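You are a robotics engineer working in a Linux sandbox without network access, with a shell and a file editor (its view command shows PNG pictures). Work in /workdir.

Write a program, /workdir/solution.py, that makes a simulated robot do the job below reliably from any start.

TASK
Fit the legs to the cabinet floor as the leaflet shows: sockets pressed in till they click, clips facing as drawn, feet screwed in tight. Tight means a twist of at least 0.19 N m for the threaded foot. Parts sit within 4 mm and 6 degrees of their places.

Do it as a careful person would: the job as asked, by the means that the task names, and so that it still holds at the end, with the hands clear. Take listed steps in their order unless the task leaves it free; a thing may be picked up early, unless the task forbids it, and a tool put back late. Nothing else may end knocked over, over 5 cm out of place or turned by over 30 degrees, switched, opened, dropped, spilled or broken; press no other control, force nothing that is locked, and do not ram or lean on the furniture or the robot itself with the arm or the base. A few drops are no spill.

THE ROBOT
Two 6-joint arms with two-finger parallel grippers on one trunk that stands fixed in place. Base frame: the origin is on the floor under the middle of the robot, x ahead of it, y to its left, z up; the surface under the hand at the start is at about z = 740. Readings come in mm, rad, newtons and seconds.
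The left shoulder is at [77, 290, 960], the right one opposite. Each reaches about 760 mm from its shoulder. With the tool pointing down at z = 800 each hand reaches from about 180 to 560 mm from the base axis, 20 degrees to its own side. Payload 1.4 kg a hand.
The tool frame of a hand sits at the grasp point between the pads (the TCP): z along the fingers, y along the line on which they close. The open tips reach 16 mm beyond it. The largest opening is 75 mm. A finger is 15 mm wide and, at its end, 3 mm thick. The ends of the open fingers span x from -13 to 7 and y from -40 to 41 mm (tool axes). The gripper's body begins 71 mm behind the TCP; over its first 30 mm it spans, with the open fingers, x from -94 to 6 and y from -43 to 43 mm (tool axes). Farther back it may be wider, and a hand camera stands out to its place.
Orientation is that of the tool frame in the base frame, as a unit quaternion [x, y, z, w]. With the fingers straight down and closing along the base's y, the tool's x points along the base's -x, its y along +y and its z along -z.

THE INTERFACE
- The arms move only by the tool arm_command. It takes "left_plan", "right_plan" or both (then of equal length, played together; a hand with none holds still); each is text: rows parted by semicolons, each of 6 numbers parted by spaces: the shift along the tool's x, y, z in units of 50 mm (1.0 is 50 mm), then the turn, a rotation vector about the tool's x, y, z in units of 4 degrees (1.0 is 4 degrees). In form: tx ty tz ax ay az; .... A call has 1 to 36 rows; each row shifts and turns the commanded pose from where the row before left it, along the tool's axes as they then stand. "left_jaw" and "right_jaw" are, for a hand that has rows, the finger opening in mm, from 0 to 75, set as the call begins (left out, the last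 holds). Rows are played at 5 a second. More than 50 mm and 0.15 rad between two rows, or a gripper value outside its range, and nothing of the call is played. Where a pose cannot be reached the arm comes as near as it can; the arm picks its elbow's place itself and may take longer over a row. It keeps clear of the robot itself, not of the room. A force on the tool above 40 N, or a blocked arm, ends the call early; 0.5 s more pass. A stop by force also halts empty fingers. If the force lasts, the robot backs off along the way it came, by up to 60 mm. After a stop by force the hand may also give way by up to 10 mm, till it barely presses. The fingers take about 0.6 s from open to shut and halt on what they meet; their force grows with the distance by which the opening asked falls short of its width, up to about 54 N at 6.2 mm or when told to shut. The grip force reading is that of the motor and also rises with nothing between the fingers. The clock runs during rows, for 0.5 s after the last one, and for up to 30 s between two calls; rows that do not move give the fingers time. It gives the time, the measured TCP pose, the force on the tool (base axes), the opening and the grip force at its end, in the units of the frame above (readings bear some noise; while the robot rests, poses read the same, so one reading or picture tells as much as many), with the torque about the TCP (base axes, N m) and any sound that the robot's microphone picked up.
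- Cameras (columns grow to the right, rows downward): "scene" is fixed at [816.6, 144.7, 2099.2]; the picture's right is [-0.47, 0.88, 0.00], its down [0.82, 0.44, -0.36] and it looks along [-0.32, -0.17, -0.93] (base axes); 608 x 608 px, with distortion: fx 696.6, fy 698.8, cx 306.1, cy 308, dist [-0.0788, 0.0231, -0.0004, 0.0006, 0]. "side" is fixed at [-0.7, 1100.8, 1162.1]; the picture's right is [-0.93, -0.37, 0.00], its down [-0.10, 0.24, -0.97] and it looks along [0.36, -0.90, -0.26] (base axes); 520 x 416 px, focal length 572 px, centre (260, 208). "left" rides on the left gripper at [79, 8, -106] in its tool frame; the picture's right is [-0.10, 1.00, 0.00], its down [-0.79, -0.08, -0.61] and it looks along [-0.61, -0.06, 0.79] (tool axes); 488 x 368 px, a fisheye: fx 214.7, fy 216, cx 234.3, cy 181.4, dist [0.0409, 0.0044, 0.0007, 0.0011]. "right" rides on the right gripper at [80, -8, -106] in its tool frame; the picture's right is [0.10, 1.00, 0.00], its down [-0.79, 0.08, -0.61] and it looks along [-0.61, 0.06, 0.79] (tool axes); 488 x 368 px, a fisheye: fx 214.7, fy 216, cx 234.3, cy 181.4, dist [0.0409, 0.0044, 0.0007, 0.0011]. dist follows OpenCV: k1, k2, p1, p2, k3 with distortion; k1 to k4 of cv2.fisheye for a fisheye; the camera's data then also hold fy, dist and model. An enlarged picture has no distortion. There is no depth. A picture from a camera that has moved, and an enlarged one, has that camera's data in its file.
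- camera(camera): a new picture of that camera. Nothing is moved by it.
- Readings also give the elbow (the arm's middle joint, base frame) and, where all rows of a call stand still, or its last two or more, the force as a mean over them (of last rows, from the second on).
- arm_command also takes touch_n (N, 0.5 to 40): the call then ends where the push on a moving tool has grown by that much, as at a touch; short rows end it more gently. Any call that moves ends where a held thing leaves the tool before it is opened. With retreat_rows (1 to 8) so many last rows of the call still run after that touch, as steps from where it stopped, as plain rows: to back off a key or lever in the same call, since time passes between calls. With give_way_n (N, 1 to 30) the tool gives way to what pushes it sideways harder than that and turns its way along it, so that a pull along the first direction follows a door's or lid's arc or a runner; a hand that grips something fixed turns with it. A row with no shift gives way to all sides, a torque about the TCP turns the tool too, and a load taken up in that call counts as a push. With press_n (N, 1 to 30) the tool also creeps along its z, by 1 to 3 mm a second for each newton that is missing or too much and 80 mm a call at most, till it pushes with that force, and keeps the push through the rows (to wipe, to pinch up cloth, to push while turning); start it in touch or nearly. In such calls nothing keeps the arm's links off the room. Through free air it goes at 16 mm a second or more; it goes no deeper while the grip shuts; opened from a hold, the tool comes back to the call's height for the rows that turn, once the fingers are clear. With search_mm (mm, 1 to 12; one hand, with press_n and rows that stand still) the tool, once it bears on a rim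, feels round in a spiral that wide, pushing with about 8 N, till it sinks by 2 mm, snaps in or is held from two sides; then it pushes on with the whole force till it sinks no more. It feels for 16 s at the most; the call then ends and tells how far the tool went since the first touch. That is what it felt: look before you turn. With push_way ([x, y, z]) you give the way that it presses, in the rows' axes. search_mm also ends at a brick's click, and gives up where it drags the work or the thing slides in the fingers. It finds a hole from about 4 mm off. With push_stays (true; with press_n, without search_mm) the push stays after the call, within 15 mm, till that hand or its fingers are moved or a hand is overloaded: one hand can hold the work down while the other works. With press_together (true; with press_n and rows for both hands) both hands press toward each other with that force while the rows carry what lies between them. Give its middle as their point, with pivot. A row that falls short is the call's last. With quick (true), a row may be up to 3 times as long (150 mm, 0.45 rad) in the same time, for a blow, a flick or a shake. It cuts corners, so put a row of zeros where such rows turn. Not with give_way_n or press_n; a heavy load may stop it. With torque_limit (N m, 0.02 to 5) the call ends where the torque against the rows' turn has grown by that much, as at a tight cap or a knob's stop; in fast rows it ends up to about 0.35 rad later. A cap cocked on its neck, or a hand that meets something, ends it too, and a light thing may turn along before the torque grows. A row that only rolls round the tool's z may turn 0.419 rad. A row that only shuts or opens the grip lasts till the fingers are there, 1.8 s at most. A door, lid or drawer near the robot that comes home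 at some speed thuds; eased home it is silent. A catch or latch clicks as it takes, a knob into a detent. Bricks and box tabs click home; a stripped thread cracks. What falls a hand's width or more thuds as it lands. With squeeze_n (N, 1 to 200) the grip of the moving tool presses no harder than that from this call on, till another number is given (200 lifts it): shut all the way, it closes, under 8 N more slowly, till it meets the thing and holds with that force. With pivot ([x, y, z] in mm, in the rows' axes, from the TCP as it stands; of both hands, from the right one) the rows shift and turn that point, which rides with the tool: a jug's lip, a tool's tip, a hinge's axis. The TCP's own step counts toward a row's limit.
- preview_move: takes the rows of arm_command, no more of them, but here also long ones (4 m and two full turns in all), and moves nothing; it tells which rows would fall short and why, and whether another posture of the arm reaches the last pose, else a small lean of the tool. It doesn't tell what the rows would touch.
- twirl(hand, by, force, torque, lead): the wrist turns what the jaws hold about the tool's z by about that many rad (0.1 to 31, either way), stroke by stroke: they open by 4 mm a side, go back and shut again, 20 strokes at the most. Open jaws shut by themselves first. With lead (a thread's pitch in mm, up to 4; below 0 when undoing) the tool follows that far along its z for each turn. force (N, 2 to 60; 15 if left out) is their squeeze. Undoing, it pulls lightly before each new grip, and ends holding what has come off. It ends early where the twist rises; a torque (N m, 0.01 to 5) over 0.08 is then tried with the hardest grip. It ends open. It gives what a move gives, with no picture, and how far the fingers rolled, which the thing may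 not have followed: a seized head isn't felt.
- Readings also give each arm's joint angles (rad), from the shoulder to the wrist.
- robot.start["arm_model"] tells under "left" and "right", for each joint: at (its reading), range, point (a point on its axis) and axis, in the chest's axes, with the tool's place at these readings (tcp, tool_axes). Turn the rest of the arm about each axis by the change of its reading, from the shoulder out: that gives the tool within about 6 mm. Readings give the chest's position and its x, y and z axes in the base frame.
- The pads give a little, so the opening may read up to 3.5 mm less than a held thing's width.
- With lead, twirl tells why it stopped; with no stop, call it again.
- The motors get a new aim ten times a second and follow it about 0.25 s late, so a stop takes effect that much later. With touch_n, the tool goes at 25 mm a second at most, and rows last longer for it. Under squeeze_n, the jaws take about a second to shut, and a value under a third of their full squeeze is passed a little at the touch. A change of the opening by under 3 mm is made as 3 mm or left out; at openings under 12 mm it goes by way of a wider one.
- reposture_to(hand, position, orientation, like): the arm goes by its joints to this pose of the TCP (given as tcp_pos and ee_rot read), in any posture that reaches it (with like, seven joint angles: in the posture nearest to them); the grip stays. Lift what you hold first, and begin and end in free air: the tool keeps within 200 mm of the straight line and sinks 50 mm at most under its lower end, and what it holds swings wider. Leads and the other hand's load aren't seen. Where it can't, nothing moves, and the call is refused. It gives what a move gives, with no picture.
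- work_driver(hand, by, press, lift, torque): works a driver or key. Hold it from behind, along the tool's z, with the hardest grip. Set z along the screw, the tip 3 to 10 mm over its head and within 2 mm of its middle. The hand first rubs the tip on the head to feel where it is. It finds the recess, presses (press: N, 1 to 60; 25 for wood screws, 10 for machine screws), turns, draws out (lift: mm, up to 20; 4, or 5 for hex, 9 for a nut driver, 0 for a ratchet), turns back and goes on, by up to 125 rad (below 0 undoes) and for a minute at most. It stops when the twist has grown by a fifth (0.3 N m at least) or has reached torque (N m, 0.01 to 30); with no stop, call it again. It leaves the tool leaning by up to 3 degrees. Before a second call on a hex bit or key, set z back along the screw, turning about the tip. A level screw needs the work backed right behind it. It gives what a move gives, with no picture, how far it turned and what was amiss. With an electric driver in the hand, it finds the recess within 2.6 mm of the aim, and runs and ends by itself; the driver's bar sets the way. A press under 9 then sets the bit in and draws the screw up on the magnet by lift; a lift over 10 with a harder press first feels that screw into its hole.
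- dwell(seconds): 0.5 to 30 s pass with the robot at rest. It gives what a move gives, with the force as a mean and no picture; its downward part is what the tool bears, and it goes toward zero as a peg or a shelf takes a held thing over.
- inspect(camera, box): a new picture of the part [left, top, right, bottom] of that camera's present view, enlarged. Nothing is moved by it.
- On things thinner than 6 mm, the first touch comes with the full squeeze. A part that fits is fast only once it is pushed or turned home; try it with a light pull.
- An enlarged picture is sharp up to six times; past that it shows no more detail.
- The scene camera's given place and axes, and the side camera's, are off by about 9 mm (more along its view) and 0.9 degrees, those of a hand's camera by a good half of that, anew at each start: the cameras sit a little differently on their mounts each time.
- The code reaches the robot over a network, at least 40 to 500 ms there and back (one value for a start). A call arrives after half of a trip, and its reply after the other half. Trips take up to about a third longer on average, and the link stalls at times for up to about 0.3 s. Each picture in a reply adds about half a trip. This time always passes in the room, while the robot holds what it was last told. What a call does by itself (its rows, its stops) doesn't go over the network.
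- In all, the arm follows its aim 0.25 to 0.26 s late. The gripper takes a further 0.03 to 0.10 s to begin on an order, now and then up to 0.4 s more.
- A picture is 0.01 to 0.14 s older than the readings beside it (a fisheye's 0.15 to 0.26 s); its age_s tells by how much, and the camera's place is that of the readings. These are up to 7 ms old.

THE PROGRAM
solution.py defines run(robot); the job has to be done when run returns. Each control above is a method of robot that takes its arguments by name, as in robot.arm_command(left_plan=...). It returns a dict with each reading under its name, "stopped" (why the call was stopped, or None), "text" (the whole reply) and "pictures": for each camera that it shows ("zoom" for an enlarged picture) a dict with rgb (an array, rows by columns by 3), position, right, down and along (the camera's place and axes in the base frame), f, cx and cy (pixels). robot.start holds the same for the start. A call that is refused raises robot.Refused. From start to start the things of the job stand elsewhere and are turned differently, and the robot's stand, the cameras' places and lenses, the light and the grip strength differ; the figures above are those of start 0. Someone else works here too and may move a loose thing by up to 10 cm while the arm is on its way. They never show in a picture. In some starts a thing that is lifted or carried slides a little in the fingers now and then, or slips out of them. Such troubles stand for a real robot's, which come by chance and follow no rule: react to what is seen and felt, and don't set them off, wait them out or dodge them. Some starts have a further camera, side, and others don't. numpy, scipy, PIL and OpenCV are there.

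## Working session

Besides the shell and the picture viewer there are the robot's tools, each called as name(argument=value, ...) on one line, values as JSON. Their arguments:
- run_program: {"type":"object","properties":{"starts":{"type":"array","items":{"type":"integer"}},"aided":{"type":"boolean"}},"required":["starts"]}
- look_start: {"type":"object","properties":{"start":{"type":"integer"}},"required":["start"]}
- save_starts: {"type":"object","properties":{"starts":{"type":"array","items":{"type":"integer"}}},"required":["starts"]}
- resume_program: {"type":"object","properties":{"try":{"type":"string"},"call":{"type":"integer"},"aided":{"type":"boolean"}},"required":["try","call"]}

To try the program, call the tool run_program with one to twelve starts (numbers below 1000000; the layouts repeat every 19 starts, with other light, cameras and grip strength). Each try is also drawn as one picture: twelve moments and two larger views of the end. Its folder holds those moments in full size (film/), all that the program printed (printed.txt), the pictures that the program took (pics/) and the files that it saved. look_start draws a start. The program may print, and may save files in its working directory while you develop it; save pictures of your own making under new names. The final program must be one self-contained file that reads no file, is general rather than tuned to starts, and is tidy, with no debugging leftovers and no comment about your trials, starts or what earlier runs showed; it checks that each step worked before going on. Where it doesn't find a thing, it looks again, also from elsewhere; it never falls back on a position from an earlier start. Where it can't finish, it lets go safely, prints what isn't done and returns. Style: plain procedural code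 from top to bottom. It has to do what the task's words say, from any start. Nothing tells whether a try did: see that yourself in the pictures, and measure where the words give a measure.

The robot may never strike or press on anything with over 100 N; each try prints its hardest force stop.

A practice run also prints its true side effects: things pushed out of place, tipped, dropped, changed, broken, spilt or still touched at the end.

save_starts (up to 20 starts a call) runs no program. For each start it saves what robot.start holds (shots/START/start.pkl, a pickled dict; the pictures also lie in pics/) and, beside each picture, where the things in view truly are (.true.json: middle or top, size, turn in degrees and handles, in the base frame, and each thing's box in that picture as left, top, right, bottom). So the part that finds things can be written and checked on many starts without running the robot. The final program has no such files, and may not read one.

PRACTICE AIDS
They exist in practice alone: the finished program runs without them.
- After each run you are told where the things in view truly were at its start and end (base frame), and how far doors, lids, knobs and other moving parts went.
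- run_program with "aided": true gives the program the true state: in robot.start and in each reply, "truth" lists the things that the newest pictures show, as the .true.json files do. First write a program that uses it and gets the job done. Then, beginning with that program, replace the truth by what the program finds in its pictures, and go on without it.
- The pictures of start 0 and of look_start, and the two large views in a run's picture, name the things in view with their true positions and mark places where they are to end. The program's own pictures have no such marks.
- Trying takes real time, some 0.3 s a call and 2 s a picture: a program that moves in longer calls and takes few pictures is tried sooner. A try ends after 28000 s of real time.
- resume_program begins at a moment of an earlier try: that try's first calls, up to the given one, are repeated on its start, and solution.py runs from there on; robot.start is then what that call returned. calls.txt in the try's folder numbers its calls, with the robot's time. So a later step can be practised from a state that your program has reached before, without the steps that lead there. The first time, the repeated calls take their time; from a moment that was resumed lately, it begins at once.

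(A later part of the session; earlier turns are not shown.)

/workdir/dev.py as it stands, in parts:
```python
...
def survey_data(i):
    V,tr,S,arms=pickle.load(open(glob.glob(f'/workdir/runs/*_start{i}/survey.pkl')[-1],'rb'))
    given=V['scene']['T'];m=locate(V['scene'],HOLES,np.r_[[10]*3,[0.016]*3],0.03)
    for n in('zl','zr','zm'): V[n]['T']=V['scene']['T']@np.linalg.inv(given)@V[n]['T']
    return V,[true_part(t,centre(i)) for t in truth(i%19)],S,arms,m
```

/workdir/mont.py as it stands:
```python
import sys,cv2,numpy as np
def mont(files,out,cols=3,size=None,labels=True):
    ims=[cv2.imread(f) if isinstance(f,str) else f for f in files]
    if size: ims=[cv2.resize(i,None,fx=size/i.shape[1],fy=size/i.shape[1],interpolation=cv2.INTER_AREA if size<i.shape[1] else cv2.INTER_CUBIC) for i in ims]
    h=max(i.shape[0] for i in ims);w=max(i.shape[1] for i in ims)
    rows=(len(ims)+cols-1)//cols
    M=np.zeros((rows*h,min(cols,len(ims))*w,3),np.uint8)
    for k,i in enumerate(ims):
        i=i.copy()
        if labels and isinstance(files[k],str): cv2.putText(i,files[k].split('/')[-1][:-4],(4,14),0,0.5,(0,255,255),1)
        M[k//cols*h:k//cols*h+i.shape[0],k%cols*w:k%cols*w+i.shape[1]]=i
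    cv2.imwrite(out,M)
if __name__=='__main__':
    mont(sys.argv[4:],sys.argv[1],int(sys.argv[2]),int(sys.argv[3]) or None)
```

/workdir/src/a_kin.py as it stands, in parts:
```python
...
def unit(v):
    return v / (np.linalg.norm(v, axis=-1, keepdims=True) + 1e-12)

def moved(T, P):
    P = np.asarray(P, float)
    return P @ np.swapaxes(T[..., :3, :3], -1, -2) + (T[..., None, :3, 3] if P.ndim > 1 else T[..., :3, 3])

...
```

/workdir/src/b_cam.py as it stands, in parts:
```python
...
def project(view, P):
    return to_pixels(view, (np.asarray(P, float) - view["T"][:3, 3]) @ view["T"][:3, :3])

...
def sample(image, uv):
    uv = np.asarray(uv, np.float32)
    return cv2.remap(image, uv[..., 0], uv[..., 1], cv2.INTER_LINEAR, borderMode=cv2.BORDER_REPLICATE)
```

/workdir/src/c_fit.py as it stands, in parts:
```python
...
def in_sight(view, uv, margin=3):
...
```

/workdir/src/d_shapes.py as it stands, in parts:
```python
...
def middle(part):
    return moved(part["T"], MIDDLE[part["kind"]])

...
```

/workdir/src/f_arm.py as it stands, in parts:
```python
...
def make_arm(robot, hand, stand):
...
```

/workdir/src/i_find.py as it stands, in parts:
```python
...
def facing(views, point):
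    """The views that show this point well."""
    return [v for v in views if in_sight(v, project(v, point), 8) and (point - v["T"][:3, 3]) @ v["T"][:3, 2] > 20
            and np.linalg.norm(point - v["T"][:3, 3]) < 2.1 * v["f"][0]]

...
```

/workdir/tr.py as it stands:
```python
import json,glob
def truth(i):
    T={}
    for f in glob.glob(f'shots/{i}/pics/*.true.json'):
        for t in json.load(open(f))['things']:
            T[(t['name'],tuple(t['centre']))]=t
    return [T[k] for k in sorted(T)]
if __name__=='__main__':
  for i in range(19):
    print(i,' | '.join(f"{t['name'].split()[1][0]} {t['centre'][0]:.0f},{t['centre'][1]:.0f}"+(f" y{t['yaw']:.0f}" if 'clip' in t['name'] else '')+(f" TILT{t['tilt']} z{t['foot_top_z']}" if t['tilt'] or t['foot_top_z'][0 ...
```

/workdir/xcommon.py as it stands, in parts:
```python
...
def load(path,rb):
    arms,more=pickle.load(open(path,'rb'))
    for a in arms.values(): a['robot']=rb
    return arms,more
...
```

```bash
cd /workdir && cat x6.py; echo ------; cat x5.py | head -60; echo; cat runs/020_start6/printed.txt | cut -c1-230 | head -70
```

```text
def run(robot):
    rb=Spy(robot);c=centre(6)
    arms,m=load('/workdir/runs/015_start6/s60.pkl',rb);a=arms['right'];parts=m['parts'];H=m['H'];hole=(-85,-160)
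    def both():
        f=near(rb,c,'foot',[-85,-160,900]);t=near(rb,c,'tube',[-85,-160,830],False);s=near(rb,c,'socket',[-85,-160,780],False)
        print('     tube',t[1:3],'sock',s[3],s[1:3],'rel',(f[2]-t[2])%360,'lag',((a['aim']-a['q'])*1e3).round() if a['aim'] is not None else '')
    try:
      P=frame(p=[*hole,785])
      for al in(0,2,4,5,6,7,8):
        stay(a,1,jaw=70)
        T=dn([*hole,888],20);straight(a,T,wait=2,step=44);stay(a,1,jaw=0);stay(a,1)
        k=dict(push=(0,0,-38))
        W=P@frame(turn([-np.radians(al),0,0]))@np.linalg.inv(P)@T
        play(a,[joints_for(a,W)[0]],step=10,wait=1,**k);rep(a,'tilt %d'%al)
        play(a,line(a,W,W@frame(turn([0,0,np.radians(30)]))),step=30,wait=2,**k);rep(a,' turn');both()
        play(a,[joints_for(a,T@frame(turn([0,0,np.radians(30)])))[0]],wait=1,push=(0,0,-20))
        play(a,[a['q']],wait=1)
      stay(a,3,jaw=70);both()
    finally: dump()
------
def run(robot):
    rb=Spy(robot);c=centre(6)
    arms,m=load('/workdir/runs/013_start6/on.pkl',rb);a=arms['right'];parts=m['parts'];H=m['H'];hole=(-85,-160)
    def both():
        f=near(rb,c,'foot',[-85,-160,900]);t=near(rb,c,'tube',[-85,-160,830],False)
        print('     foot',f[2],f[3],'tube',t[2],t[3],'rel',(f[2]-t[2])%360,'lag',((a['aim']-a['q'])*1e3).round())
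    def spin(T,deg,dz=0): return frame(p=[*hole,dz])@frame(turn([0,0,np.radians(deg)]))@frame(p=[-hole[0],-hole[1],0])@T
    try:
        T=raised(H,-18)
        for k in range(12):
            if k: T=raised(T,z-T[2,3])
            Q=[joints_for(a,spin(T,-120*f))[0] for f in np.linspace(0,1,17)]
            play(a,Q,step=44,wait=2,push=(0,0,-27));rep(a,'turn');both()
            z=true_pose(a)[2,3]+1.5
            T=raised(T,z-T[2,3]);Q=[joints_for(a,spin(T,-120*f))[0] for f in np.linspace(1,0,17)]
            play(a,Q[:1],wait=1);stay(a,1,jaw=70)
            play(a,Q,step=44,wait=1);stay(a,1,jaw=0)
            save('s%d'%rb.n,arms,parts=parts,H=H)
        take(a,(124,81,344,301))
    finally: dump()

tilt 0 #5 t427.2 [ -88.1 -157.2  880.2] F [-2.6, 0.1, 31.8] Q [0.15, -0.1, -0.07] w 54.8 g 53.8  []
 turn #6 t429.9 [ -89.1 -158.6  879.8] F [1.91, 1.05, 31.7] Q [0.17, 0.03, 0.14] w 54.8 g 54.7  []
     tube (1, 111.0) sock [759.0, 800.0] (0, -90.0) rel 77.0 lag [ -13.  103.   75. -129.   59.   22.]
tilt 2 #14 t440.9 [ -87.8 -155.6  880.7] F [-2.2, -1.7, 33.4] Q [0.2, -0.14, 0.08] w 54.5 g 53.6  []
 turn #15 t443.5 [ -89.4 -156.8  880.9] F [2.57, 0.76, 31.44] Q [0.2, 0.15, 0.14] w 54.5 g 54.1  []
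     tube (2, 82.0) sock [759.0, 800.0] (0, -90.0) rel 76.0 lag [ -12.  104.   78. -137.   35.   31.]
tilt 4 #23 t454.8 [ -87.9 -152.2  880.6] F [-1.6, -3.2, 32.4] Q [0.31, -0.15, 0.05] w 54.8 g 53.7  []
 turn #24 t457.4 [ -89.6 -152.9  880.5] F [1.79, 0.18, 31.46] Q [0.27, 0.15, 0.19] w 54.8 g 54.6  []
     tube (4, 55.0) sock [759.0, 800.0] (0, -90.0) rel 74.0 lag [ -11.  104.   77. -139.   22.   42.]
tilt 5 #32 t469.1 [ -90.  -150.8  879.4] F [-2.2, -2.7, 32.5] Q [0.32, -0.13, 0.06] w 54.8 g 54.2  []
 turn #33 t471.7 [ -91.  -150.8  880. ] F [1.26, 0.74, 30.97] Q [0.28, 0.03, 0.26] w 54.8 g 54.4  []
     tube (5, 28.0) sock [759.0, 800.0] (0, -90.0) rel 71.0 lag [ -11.  107.   71. -139.   19.   51.]
tilt 6 #41 t483.3 [ -88.7 -149.4  881.3] F [-2.7, -3.1, 33.4] Q [0.27, -0.18, 0.06] w 54.1 g 53.9  []
 turn #42 t485.9 [ -90.2 -149.5  881.1] F [0.64, 0.48, 32.08] Q [0.33, 0.01, 0.22] w 54.1 g 53.8  []
     tube (5, 1.0) sock [759.0, 800.0] (0, -90.0) rel 68.0 lag [ -11.  107.   77. -147.    7.   54.]
tilt 7 #50 t497.9 [ -89.  -147.   880.3] F [-2.1, -3.4, 32.7] Q [0.4, -0.05, 0.07] w 54.8 g 54.4  []
 turn #51 t500.6 [ -90.5 -147.2  880. ] F [0.15, -0.27, 31.71] Q [0.38, -0.07, 0.33] w 54.8 g 54.0  []
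     tube (7, -22.0) sock [759.0, 800.0] (1, -90.0) rel 62.0 lag [ -10.  106.   74. -146.    7.   68.]
tilt 8 #59 t512.4 [ -87.2 -147.   880.5] F [-2.8, -3.9, 31.8] Q [0.36, -0.04, 0.08] w 54.8 g 54.4  []
 turn #60 t515.0 [ -89.8 -147.   880.3] F [0.97, -0.16, 31.8] Q [0.3, 0.05, 0.3] w 54.8 g 54.3  []
     tube (7, -51.0) sock [759.0, 800.0] (1, -90.0) rel 62.0 lag [  -9.  106.   76. -152.  -10.   70.]
     tube (0, -53.0) sock [759.0, 800.0] (0, -90.0) rel 62.0 lag [ -6. -12.   1.  -1.  -8.  -6.]
```

```bash
cd /workdir && ls -la x*.py; cat x3.py | head -60; cat runs/011_start6/printed.txt | cut -c1-260 | tail -42
```

```text
-rw-r--r-- 1 agent agent 2088 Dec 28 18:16 x1.py
-rw-r--r-- 1 agent agent 2359 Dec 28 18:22 x2.py
-rw-r--r-- 1 agent agent 2163 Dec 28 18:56 x3.py
-rw-r--r-- 1 agent agent 1133 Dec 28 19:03 x4.py
-rw-r--r-- 1 agent agent 1083 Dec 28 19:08 x5.py
-rw-r--r-- 1 agent agent 1077 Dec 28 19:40 x6.py
-rw-r--r-- 1 agent agent 1777 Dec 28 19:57 x7.py
-rw-r--r-- 1 agent agent  976 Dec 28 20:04 x8.py
-rw-r--r-- 1 agent agent 1483 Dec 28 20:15 x9.py
-rw-r--r-- 1 agent agent 2761 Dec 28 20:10 xcommon.py
def run(robot):
    rb=Spy(robot);c=centre(6)
    arms,m=load('/workdir/runs/012_start6/done-85.pkl',rb);a=arms['right'];parts=m['parts']
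    def both(): print('     foot',near(rb,c,'foot',[-85,-160,900]),'tube',near(rb,c,'tube',[-85,-160,830],False),'sock',near(rb,c,'socket',[-85,-160,780],False)[2])
    try:
        hole=(-85,-160)
        p=near(rb,c,'foot',[37,-345,774])[0];print('foot',p)
        G=dn([p[0],p[1],752+40],-20,0)
        straight(a,raised(true_pose(a),925-true_pose(a)[2,3]))
        go(a,raised(G,110));go(a,raised(G,45),wait=3,jaw=75);look(a,parts);take(a,(134,81,334,281))
        settle(a,raised(G,28),within=2)
        straight(a,G,step=8,wait=3);rep(a,'down')
        stay(a,1,jaw=0);stay(a,2);rep(a,'shut');T0=true_pose(a)
        a['held']={'kind':'foot'};a['grip']=np.linalg.inv(T0)@frame(p=[p[0],p[1],752])
        straight(a,raised(G,30),step=10);straight(a,raised(G,110),step=20);rep(a,'up')
        go(a,dn([-60,-260,945],0,0))
        H=frame(turn([0,0,np.radians(20+45)]),[*hole,879])@np.linalg.inv(a['grip'])
        go(a,raised(H,25),wait=3);look(a,parts);take(a,(124,81,344,301))
        est=lambda:moved(true_pose(a)@a['grip'],[0,0,22])
        settle(a,raised(H,6),point=a['grip'][:3,3]);look(a,parts);take(a,(124,81,344,301))
        print('est',est());both();rep(a,'hover');save('hover',arms,parts=parts)
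        for d in(4,8,12,16):
            straight(a,raised(H,-d),step=4,wait=3);rep(a,'down %d'%d);both()
            if true_pose(a)[2,3]-H[2,3]>-d+3.5:break
        take(a,(124,81,344,301));save('on',arms,parts=parts,H=H,d=d)
        T=raised(H,-d)
        for k in range(4):
            for i in range(2):
                T=frame(p=[*hole,-0.4])@frame(turn([0,0,-np.radians(45)]))@frame(p=[-hole[0],-hole[1],0])@T
                straight(a,T,wait=2);rep(a,'turn');both()
            T1=true_pose(a);T1[:2,3]=T[:2,3];T1[:3,:3]=T[:3,:3]
            stay(a,3,jaw=70)
            T=frame(p=[*hole,0])@frame(turn([0,0,np.radians(90)]))@frame(p=[-hole[0],-hole[1],0])@T
            straight(a,T,wait=2);rep(a,'back');both()
            stay(a,1,jaw=0);stay(a,2)
        take(a,(124,81,344,301))
    finally: dump()
  settle 1.4 [ 3.  1.  0. -1.  2.  0.]
  settle 0.4 [-0.  2. -2. -3. -2. -0.]
  look 236/347 (0.1 -0.6 -0.1 | 0.0 0.1 0.0) (0.1 -0.4 -0.0 | 0.0 0.0 0.0)
est [ -85.08 -160.    796.74] truth (array([ -85., -161.,  797.]), 0, -90.0, [776.0, 817.0])
hover #37 t56.1 [ -85.  -159.8  808.7] F [0.22, -0.57, 2.01] Q [-0.07, 0.06, -0.06] w 40.9 g 53.8 None []
[0.031151751572575024, 0.0018875497586340892, 0.999512884123797]
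press 5 #38 t59.5 [ -84.8 -159.5  799.4] F [0.11, -0.67, 3.7] Q [0.0, 0.08, -0.05] w 40.9 g 54.3 None []
   est [ -84.9  -159.65  787.48] truth (array([ -85., -160.,  788.]), 0, -90.0, [767.0, 809.0])
press 10 #40 t62.0 [ -84.9 -159.3  796.8] F [0.02, -1.2, 9.62] Q [0.01, 0.11, -0.07] w 40.9 g 53.7 None []
   est [ -85.01 -159.46  784.84] truth (array([ -85., -160.,  786.]), 0, -90.0, [765.0, 806.0])
press 15 #42 t64.5 [ -84.7 -159.3  795.7] F [-0.49, -1.18, 14.11] Q [-0.04, 0.09, -0.02] w 40.9 g 54.3 None []
   est [ -84.87 -159.48  783.78] truth (array([ -85., -160.,  785.]), 0, -90.0, [764.0, 806.0])
press 20 #44 t67.0 [ -84.8 -159.5  794.4] F [-0.41, -1.46, 19.44] Q [0.03, 0.09, -0.06] w 40.9 g 53.8 None []
   est [ -84.95 -159.66  782.51] truth (array([ -85., -160.,  784.]), 0, -90.0, [763.0, 805.0])
press 25 #46 t69.4 [ -84.8 -159.3  793.3] F [-1.02, -1.67, 23.95] Q [-0.04, 0.07, -0.05] w 40.9 g 54.4 None []
   est [ -84.94 -159.46  781.4 ] truth (array([ -85., -160.,  783.]), 0, -89.0, [763.0, 804.0])
press 30 #48 t71.9 [ -85.1 -159.4  788.3] F [-1.05, -1.65, 27.14] Q [-0.02, 0.06, -0.07] w 40.9 g 53.9 None ['heard: snap']
   est [ -85.34 -159.57  776.36] truth (array([ -85., -160.,  779.]), 0, -89.0, [759.0, 800.0])
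open #51 t73.8 [ -83.6 -153.1  790.5] F [-0.68, -0.87, 35.47] Q [0.0, -0.01, -0.04] w 61.4 g 0.0 stopped in row 1 (right hand): the force on the tool passed its limit at 40 N (the readings are from after the stop); the commanded pose is now the measured one ['
away #52 t75.4 [ -83.1 -159.4  858. ] F [0.0, -0.3, -3.0] Q [0.0, -0.05, 0.01] w 44.6 g 0.0 None ['stops so far: 1, the hardest at 40 N']
truth (array([ -85., -160.,  780.]), 0, -89.0, [759.0, 800.0])
  look 418/497 (-0.1 0.1 0.8 | 0.0 -0.2 -0.1) (-0.2 0.2 0.6 | 0.0 -0.1 -0.1)
socket [ -35. -272.  772.]
  look 194/278 (0.3 -0.4 0.2 | -0.3 -0.3 -0.2) (0.1 -0.2 0.0 | -0.2 -0.1 -0.1)
  settle 1.0 [ 2.  3. -2.  1. -1.  0.]
down #64 t89.8 [ -35.5 -272.5  784. ] F [0.21, 0.31, 2.33] Q [-0.05, 0.05, 0.03] w 74.6 g 0.1 None ['stops so far: 1, the hardest at 40 N']
shut #66 t92.9 [ -35.4 -272.1  783.9] F [1.29, -0.28, 3.98] Q [-0.04, 0.06, 0.06] w 40.9 g 54.0 None ['stops so far: 1, the hardest at 40 N']
truth (array([ -35., -273.,  773.]), 0, -90.0, [752.0, 793.0])
up #68 t95.2 [ -31.4 -273.4  855.1] F [-0.2, -1.0, -2.6] Q [0.05, -0.07, -0.03] w 40.9 g 54.1 None ['stops so far: 1, the hardest at 40 N']
  look 136/173 (1.2 -0.5 1.4 | 0.2 0.2 -0.0) (1.0 -0.4 1.2 | 0.2 0.3 0.0)
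est [  82.25 -159.25  806.96] truth (array([  82., -160.,  807.]), 0, -90.0, [787.0, 828.0])
  settle 0.7 [-2. -0.  4.  7.  4. -0.]
  look 123/157 (-0.3 -0.1 0.1 | 0.0 -0.0 -0.0) (-0.3 -0.0 -0.0 | 0.0 0.0 -0.0)
est [  84.46 -159.68  797.28] truth (array([  84., -160.,  798.]), 0, -90.0, [777.0, 819.0])
hover #77 t102.9 [  84.1 -159.7  808.7] F [0.02, -0.22, 2.09] Q [-0.03, 0.07, -0.08] w 40.9 g 54.7 None ['stops so far: 1, the hardest at 40 N']
[0.27076584374663626, -0.011455399023798035, 0.9625770783126819]
search #78 t109.8 [  84.9 -160.4  790.1] F [-1.71, -1.09, 9.35] Q [-0.15, 0.02, 0.04] w 40.9 g 54.0 stopped in row 6 (right hand): it sank and bears again, or is held from two sides; the commanded pose is now the measured one ['the right tool went since the fi
   est [  85.39 -160.36  778.71] truth (array([  85., -160.,  779.]), 0, -89.0, [759.0, 800.0])
open #81 t112.4 [  84.9 -160.4  790.4] F [0.19, 0.14, 0.87] Q [-0.02, 0.07, 0.04] w 65.0 g 0.0 None ['stops so far: 1, the hardest at 40 N']
away #82 t114.0 [  86.6 -160.2  852.7] F [0.4, -0.3, -1.2] Q [-0.02, -0.08, 0.01] w 65.0 g 0.0 None ['stops so far: 1, the hardest at 40 N']
truth (array([  85., -160.,  780.]), 0, -89.0, [759.0, 800.0])
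  look 181/237 (0.2 0.1 0.2 | -0.1 -0.2 -0.1) (0.0 0.2 0.1 | -0.1 -0.0 -0.0)
```

```bash
cd /workdir
cat > /tmp/a.py <<'E'
import sys;sys.path.insert(0,'/workdir')
from dev import *
class R: pass
rb=R();rb.start=pickle.load(open('shots/0/start.pkl','rb'))
a=make_arm(rb,'left',np.eye(4));print(a['chain']['range'],a['chain']['axis'])
print(rb.start.keys())
# grey band test
for i in (96,112,100):
    V,tr,S,arms,m=survey_data(i)
    views=[v for k,v in V.items() if k!='scene']
    print({k:(v['rgb'].shape,v['f'][0].round()) for k,v in V.items() if k in('zl','zm','l0')})
    for p in tr:
        if p['kind']!='tube': continue
        T=p['T']
        if p['tilt']>2:
            F=pickle.load(open(f'/tmp/f{i}.pkl','rb'));T=min(F,key=lambda f:np.linalg.norm(middle(f)-p['centre']))['T']
        print(i,T[:3,3].round(),T[:3,2].round(2))
        for v in facing(views,moved(T,[0,0,52])):
            eye=moved(np.linalg.inv(T),v['T'][:3,3]);a0=np.arctan2(eye[1],eye[0])+np.linspace(-0.8,0.8,9)
            P=np.array([[(16*np.cos(t),16*np.sin(t),z) for t in a0] for z in (3,7,11,20,30,50,75,85,94,98,102)])
            uv=project(v,moved(T,P));g=sample(v['rgb'].astype(np.float32),uv).mean(-1)
            print('    ',np.median(g,1).round(), round(np.degrees(np.arccos(unit(eye-[0,0,52])[2]))),in_sight(v,uv).mean().round(1))
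E
python3 /tmp/a.py 2>&1 | cut -c1-200 | head -90
```

```text
[[-2.58  3.02]
 [-1.54  2.06]
 [ 0.03  3.05]
 [-1.54  1.54]
 [ 0.03  3.11]
 [-2.06  2.06]] [[ 0.    0.   -1.  ]
 [ 0.5   0.86  0.  ]
 [ 0.5   0.86  0.  ]
 [ 0.5   0.86  0.  ]
 [ 0.86 -0.5   0.  ]
 [ 0.    0.01  1.  ]]
dict_keys(['stopped', 'text', 'clock', 'left_tcp_pos', 'left_ee_rot', 'left_wrist_force', 'left_torque', 'left_gripper_width', 'left_grip_force', 'left_joint angles', 'left_elbow', 'right_tcp_pos', 'r
{'zl': ((608, 608, 3), np.float64(1032.0)), 'zm': ((608, 608, 3), np.float64(1099.0)), 'l0': ((368, 488, 3), np.float64(215.0))}
96 [  43. -262.  752.] [0. 0. 1.]
     [161. 156.   5.   8.  14.  18.  22.  20.  95.  93.  94.] 30 1.0
     [136. 118.   8.   6.   9.  13.  16.  15.  84.  79.  78.] 30 1.0
     [ 96. 123.  55.   7.  12.  19.  17.  16.  86.  86.  96.] 43 1.0
     [ 71. 137. 102.  10.  16.  21.  21.  22. 104. 107. 107.] 57 1.0
     [107.  70.  28.   6.   8.  12.  16.  13.  72.  71.  84.] 30 1.0
     [158. 144.  70.  20.  23.  26.  28.  27. 123. 124. 141.] 39 0.9
     [127. 176. 107.  18.  23.  26.  25.  26. 115. 123. 128.] 43 1.0
     [130. 110.  60.   8.  13.  21.  19.  20.  78. 101.  93.] 27 1.0
96 [ 61. 414. 752.] [0. 0. 1.]
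     [ 83.  59.  45.  32.  35.  38.  39.  51. 103. 124. 136.] 6 1.0
     [ 48.  37.  45.   7.  12.  19.  19.  20. 106. 107. 106.] 53 0.8
     [11.  4.  1.  3.  3.  5.  6.  6. 56. 59. 62.] 46 1.0
     [72. 33.  9.  5.  6.  8.  7.  7. 31. 47. 46.] 29 0.9
     [ 44.  16.   6.   9.  11.  16.  18.  15. 101.  99. 116.] 25 1.0
96 [ 109. -262.  752.] [0. 0. 1.]
     [139. 134.   4.   8.  11.  17.  20.  19.  87.  88.  83.] 30 1.0
     [111. 119.   9.   6.   8.  13.  13.  15.  81.  79.  73.] 30 1.0
     [ 78. 113.  52.   6.   7.  15.  15.  17.  91.  93. 111.] 49 1.0
     [ 74. 126. 116.  13.  16.  22.  22.  21. 112. 112. 111.] 62 1.0
     [120. 143.  81.  18.  22.  33.  23.  23. 118. 120. 141.] 46 1.0
     [125. 155. 107.  17.  23.  26.  28.  26. 127. 124. 134.] 48 1.0
     [132. 121.  55.   8.  11.  14.  14.  13.  73.  78.  77.] 37 1.0
96 [126. 305. 752.] [0. 0. 1.]
     [ 93.  82.  69.  51.  42.  47.  44.  73. 110. 122. 130.] 4 1.0
     [ 63.   8.   9.  19.  23.  26.  27.  26. 129. 129. 131.] 50 1.0
     [ 70.  12.  17.  27.  28.  32.  30.  28. 141. 142. 142.] 64 1.0
     [22.  4.  2.  3.  6.  7.  8.  7. 74. 67. 68.] 44 0.9
     [ 71.  15.   6.  10.  12.  13.  15.  17.  88.  87. 102.] 47 1.0
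     [91. 22.  4.  5.  6.  8. 11. 11. 58. 64. 66.] 45 1.0
     [54. 16.  7.  6.  6.  7. 10.  6. 50. 52. 56.] 34 0.9
{'zl': ((608, 608, 3), np.float64(1579.0)), 'zm': ((608, 608, 3), np.float64(1538.0)), 'l0': ((368, 488, 3), np.float64(215.0))}
112 [  43. -262.  752.] [0. 0. 1.]
     [148.  86.   7.   6.  10.  17.  16.  17.  63.  68.  65.] 20 1.0
     [126.  65.   5.   3.   6.   9.  10.  10.  51.  50.  48.] 20 1.0
     [129. 128.  56.   8.  12.  15.  18.  17.  92.  95. 103.] 38 1.0
     [ 77. 152.  70.  10.  13.  18.  19.  20. 104. 106. 107.] 56 1.0
     [100.  60.  25.   4.   7.  11.   9.   8.  63.  63.  77.] 29 1.0
     [174. 156.  80.   9.  13.  20.  18.  17.  86.  90.  95.] 39 0.9
     [121. 164. 110.   9.  13.  16.  15.  15.  77.  82.  88.] 43 1.0
     [121. 100.  57.   7.  10.  14.  14.  12.  44.  65.  64.] 26 1.0
112 [ 43. 262. 752.] [0. 0. 1.]
     [55. 18.  2.  5. 10. 14. 16. 17. 50. 60. 59.] 13 1.0
     [44.  9.  2.  3.  7. 10. 10. 12. 37. 46. 48.] 13 1.0
     [112. 120.  46.   6.  10.  14.  15.  15.  94.  95.  97.] 40 1.0
     [ 67. 178.  59.  11.  14.  17.  18.  19. 114. 114. 115.] 57 1.0
     [99. 71. 27.  4.  7.  9.  9.  8. 66. 65. 67.] 30 1.0
     [132. 138.  66.   7.   9.   9.   9.   9.  57.  57.  60.] 38 0.8
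     [111. 141.  73.   7.   8.  11.  10.   9.  62.  63.  62.] 42 1.0
     [140.  94.  34.   6.   9.  11.  10.   9.  47.  58.  56.] 24 1.0
112 [ 139. -284.  752.] [0. 0. 1.]
     [ 3.  3.  4.  5.  8.  7.  9.  9. 54. 52. 51.] 19 1.0
     [ 93. 103.  72.  10.  12.  17.  18.  17. 111. 111. 137.] 49 1.0
     [ 65. 127.  82.  15.  18.  24.  19.  20. 117. 116. 133.] 64 1.0
     [ 70.  20.   5.   7.  11.  15.  18.  19. 104. 102. 137.] 48 1.0
     [ 69.  15.   5.   4.   7.  12.  16.  14.  96.  95. 115.] 48 0.9
112 [270. 412. 756.] [-1.   -0.02  0.  ]
     [116. 116. 117.  26.  28.  32.  35.  32.  38.  35.  33.] 94 1.0
     [167. 185. 177.  37.  36.  34.  35.  35.  35.  33.  33.] 47 0.7
     [ 95. 114. 116.  18.  14.  11.   9.   9.   8.   8.   9.] 50 1.0
{'zl': ((608, 608, 3), np.float64(1282.0)), 'zm': ((608, 608, 3), np.float64(1084.0)), 'l0': ((368, 488, 3), np.float64(215.0))}
100 [-111.  428.  752.] [0. 0. 1.]
     [41.  7. 11. 13. 14. 14. 15. 14. 84. 83. 83.] 35 1.0
     [67.  6.  3.  5.  8.  9. 10. 10. 80. 75. 76.] 43 1.0
     [86. 42. 20. 17. 18. 21. 20. 17. 72. 89. 88.] 18 1.0
     [20. 19. 19. 19. 19. 20. 18. 20. 52. 54. 78.] 12 1.0
100 [  43. -262.  752.] [0. 0. 1.]
     [171.  85.   7.  13.  22.  23.  23.  22.  96.  98. 113.] 21 1.0
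     [175.  80.   8.  13.  19.  23.  23.  20.  95.  90. 110.] 21 1.0
     [105. 149.  36.   6.   9.  11.  14.  12.  86.  84.  83.] 42 1.0
     [ 66. 154.  58.   9.  11.  16.  17.  17.  98. 101. 101.] 56 1.0
     [147.  98.  17.   7.  12.  15.  14.  15.  79.  79.  80.] 32 1.0
     [119. 125.  36.   7.   9.  13.  13.  12.  71.  74.  69.] 40 0.9
     [ 63. 112.  39.   5.   7.   8.   8.   7.  55.  58.  54.] 44 1.0
     [166. 109.  18.   9.  11.  17.  15.  14.  75.  73.  67.] 29 1.0
100 [ 109. -262.  752.] [0. 0. 1.]
     [137.  99. 115.  12.  13.  19.  19.  20.  93.  92. 106.] 24 1.0
```

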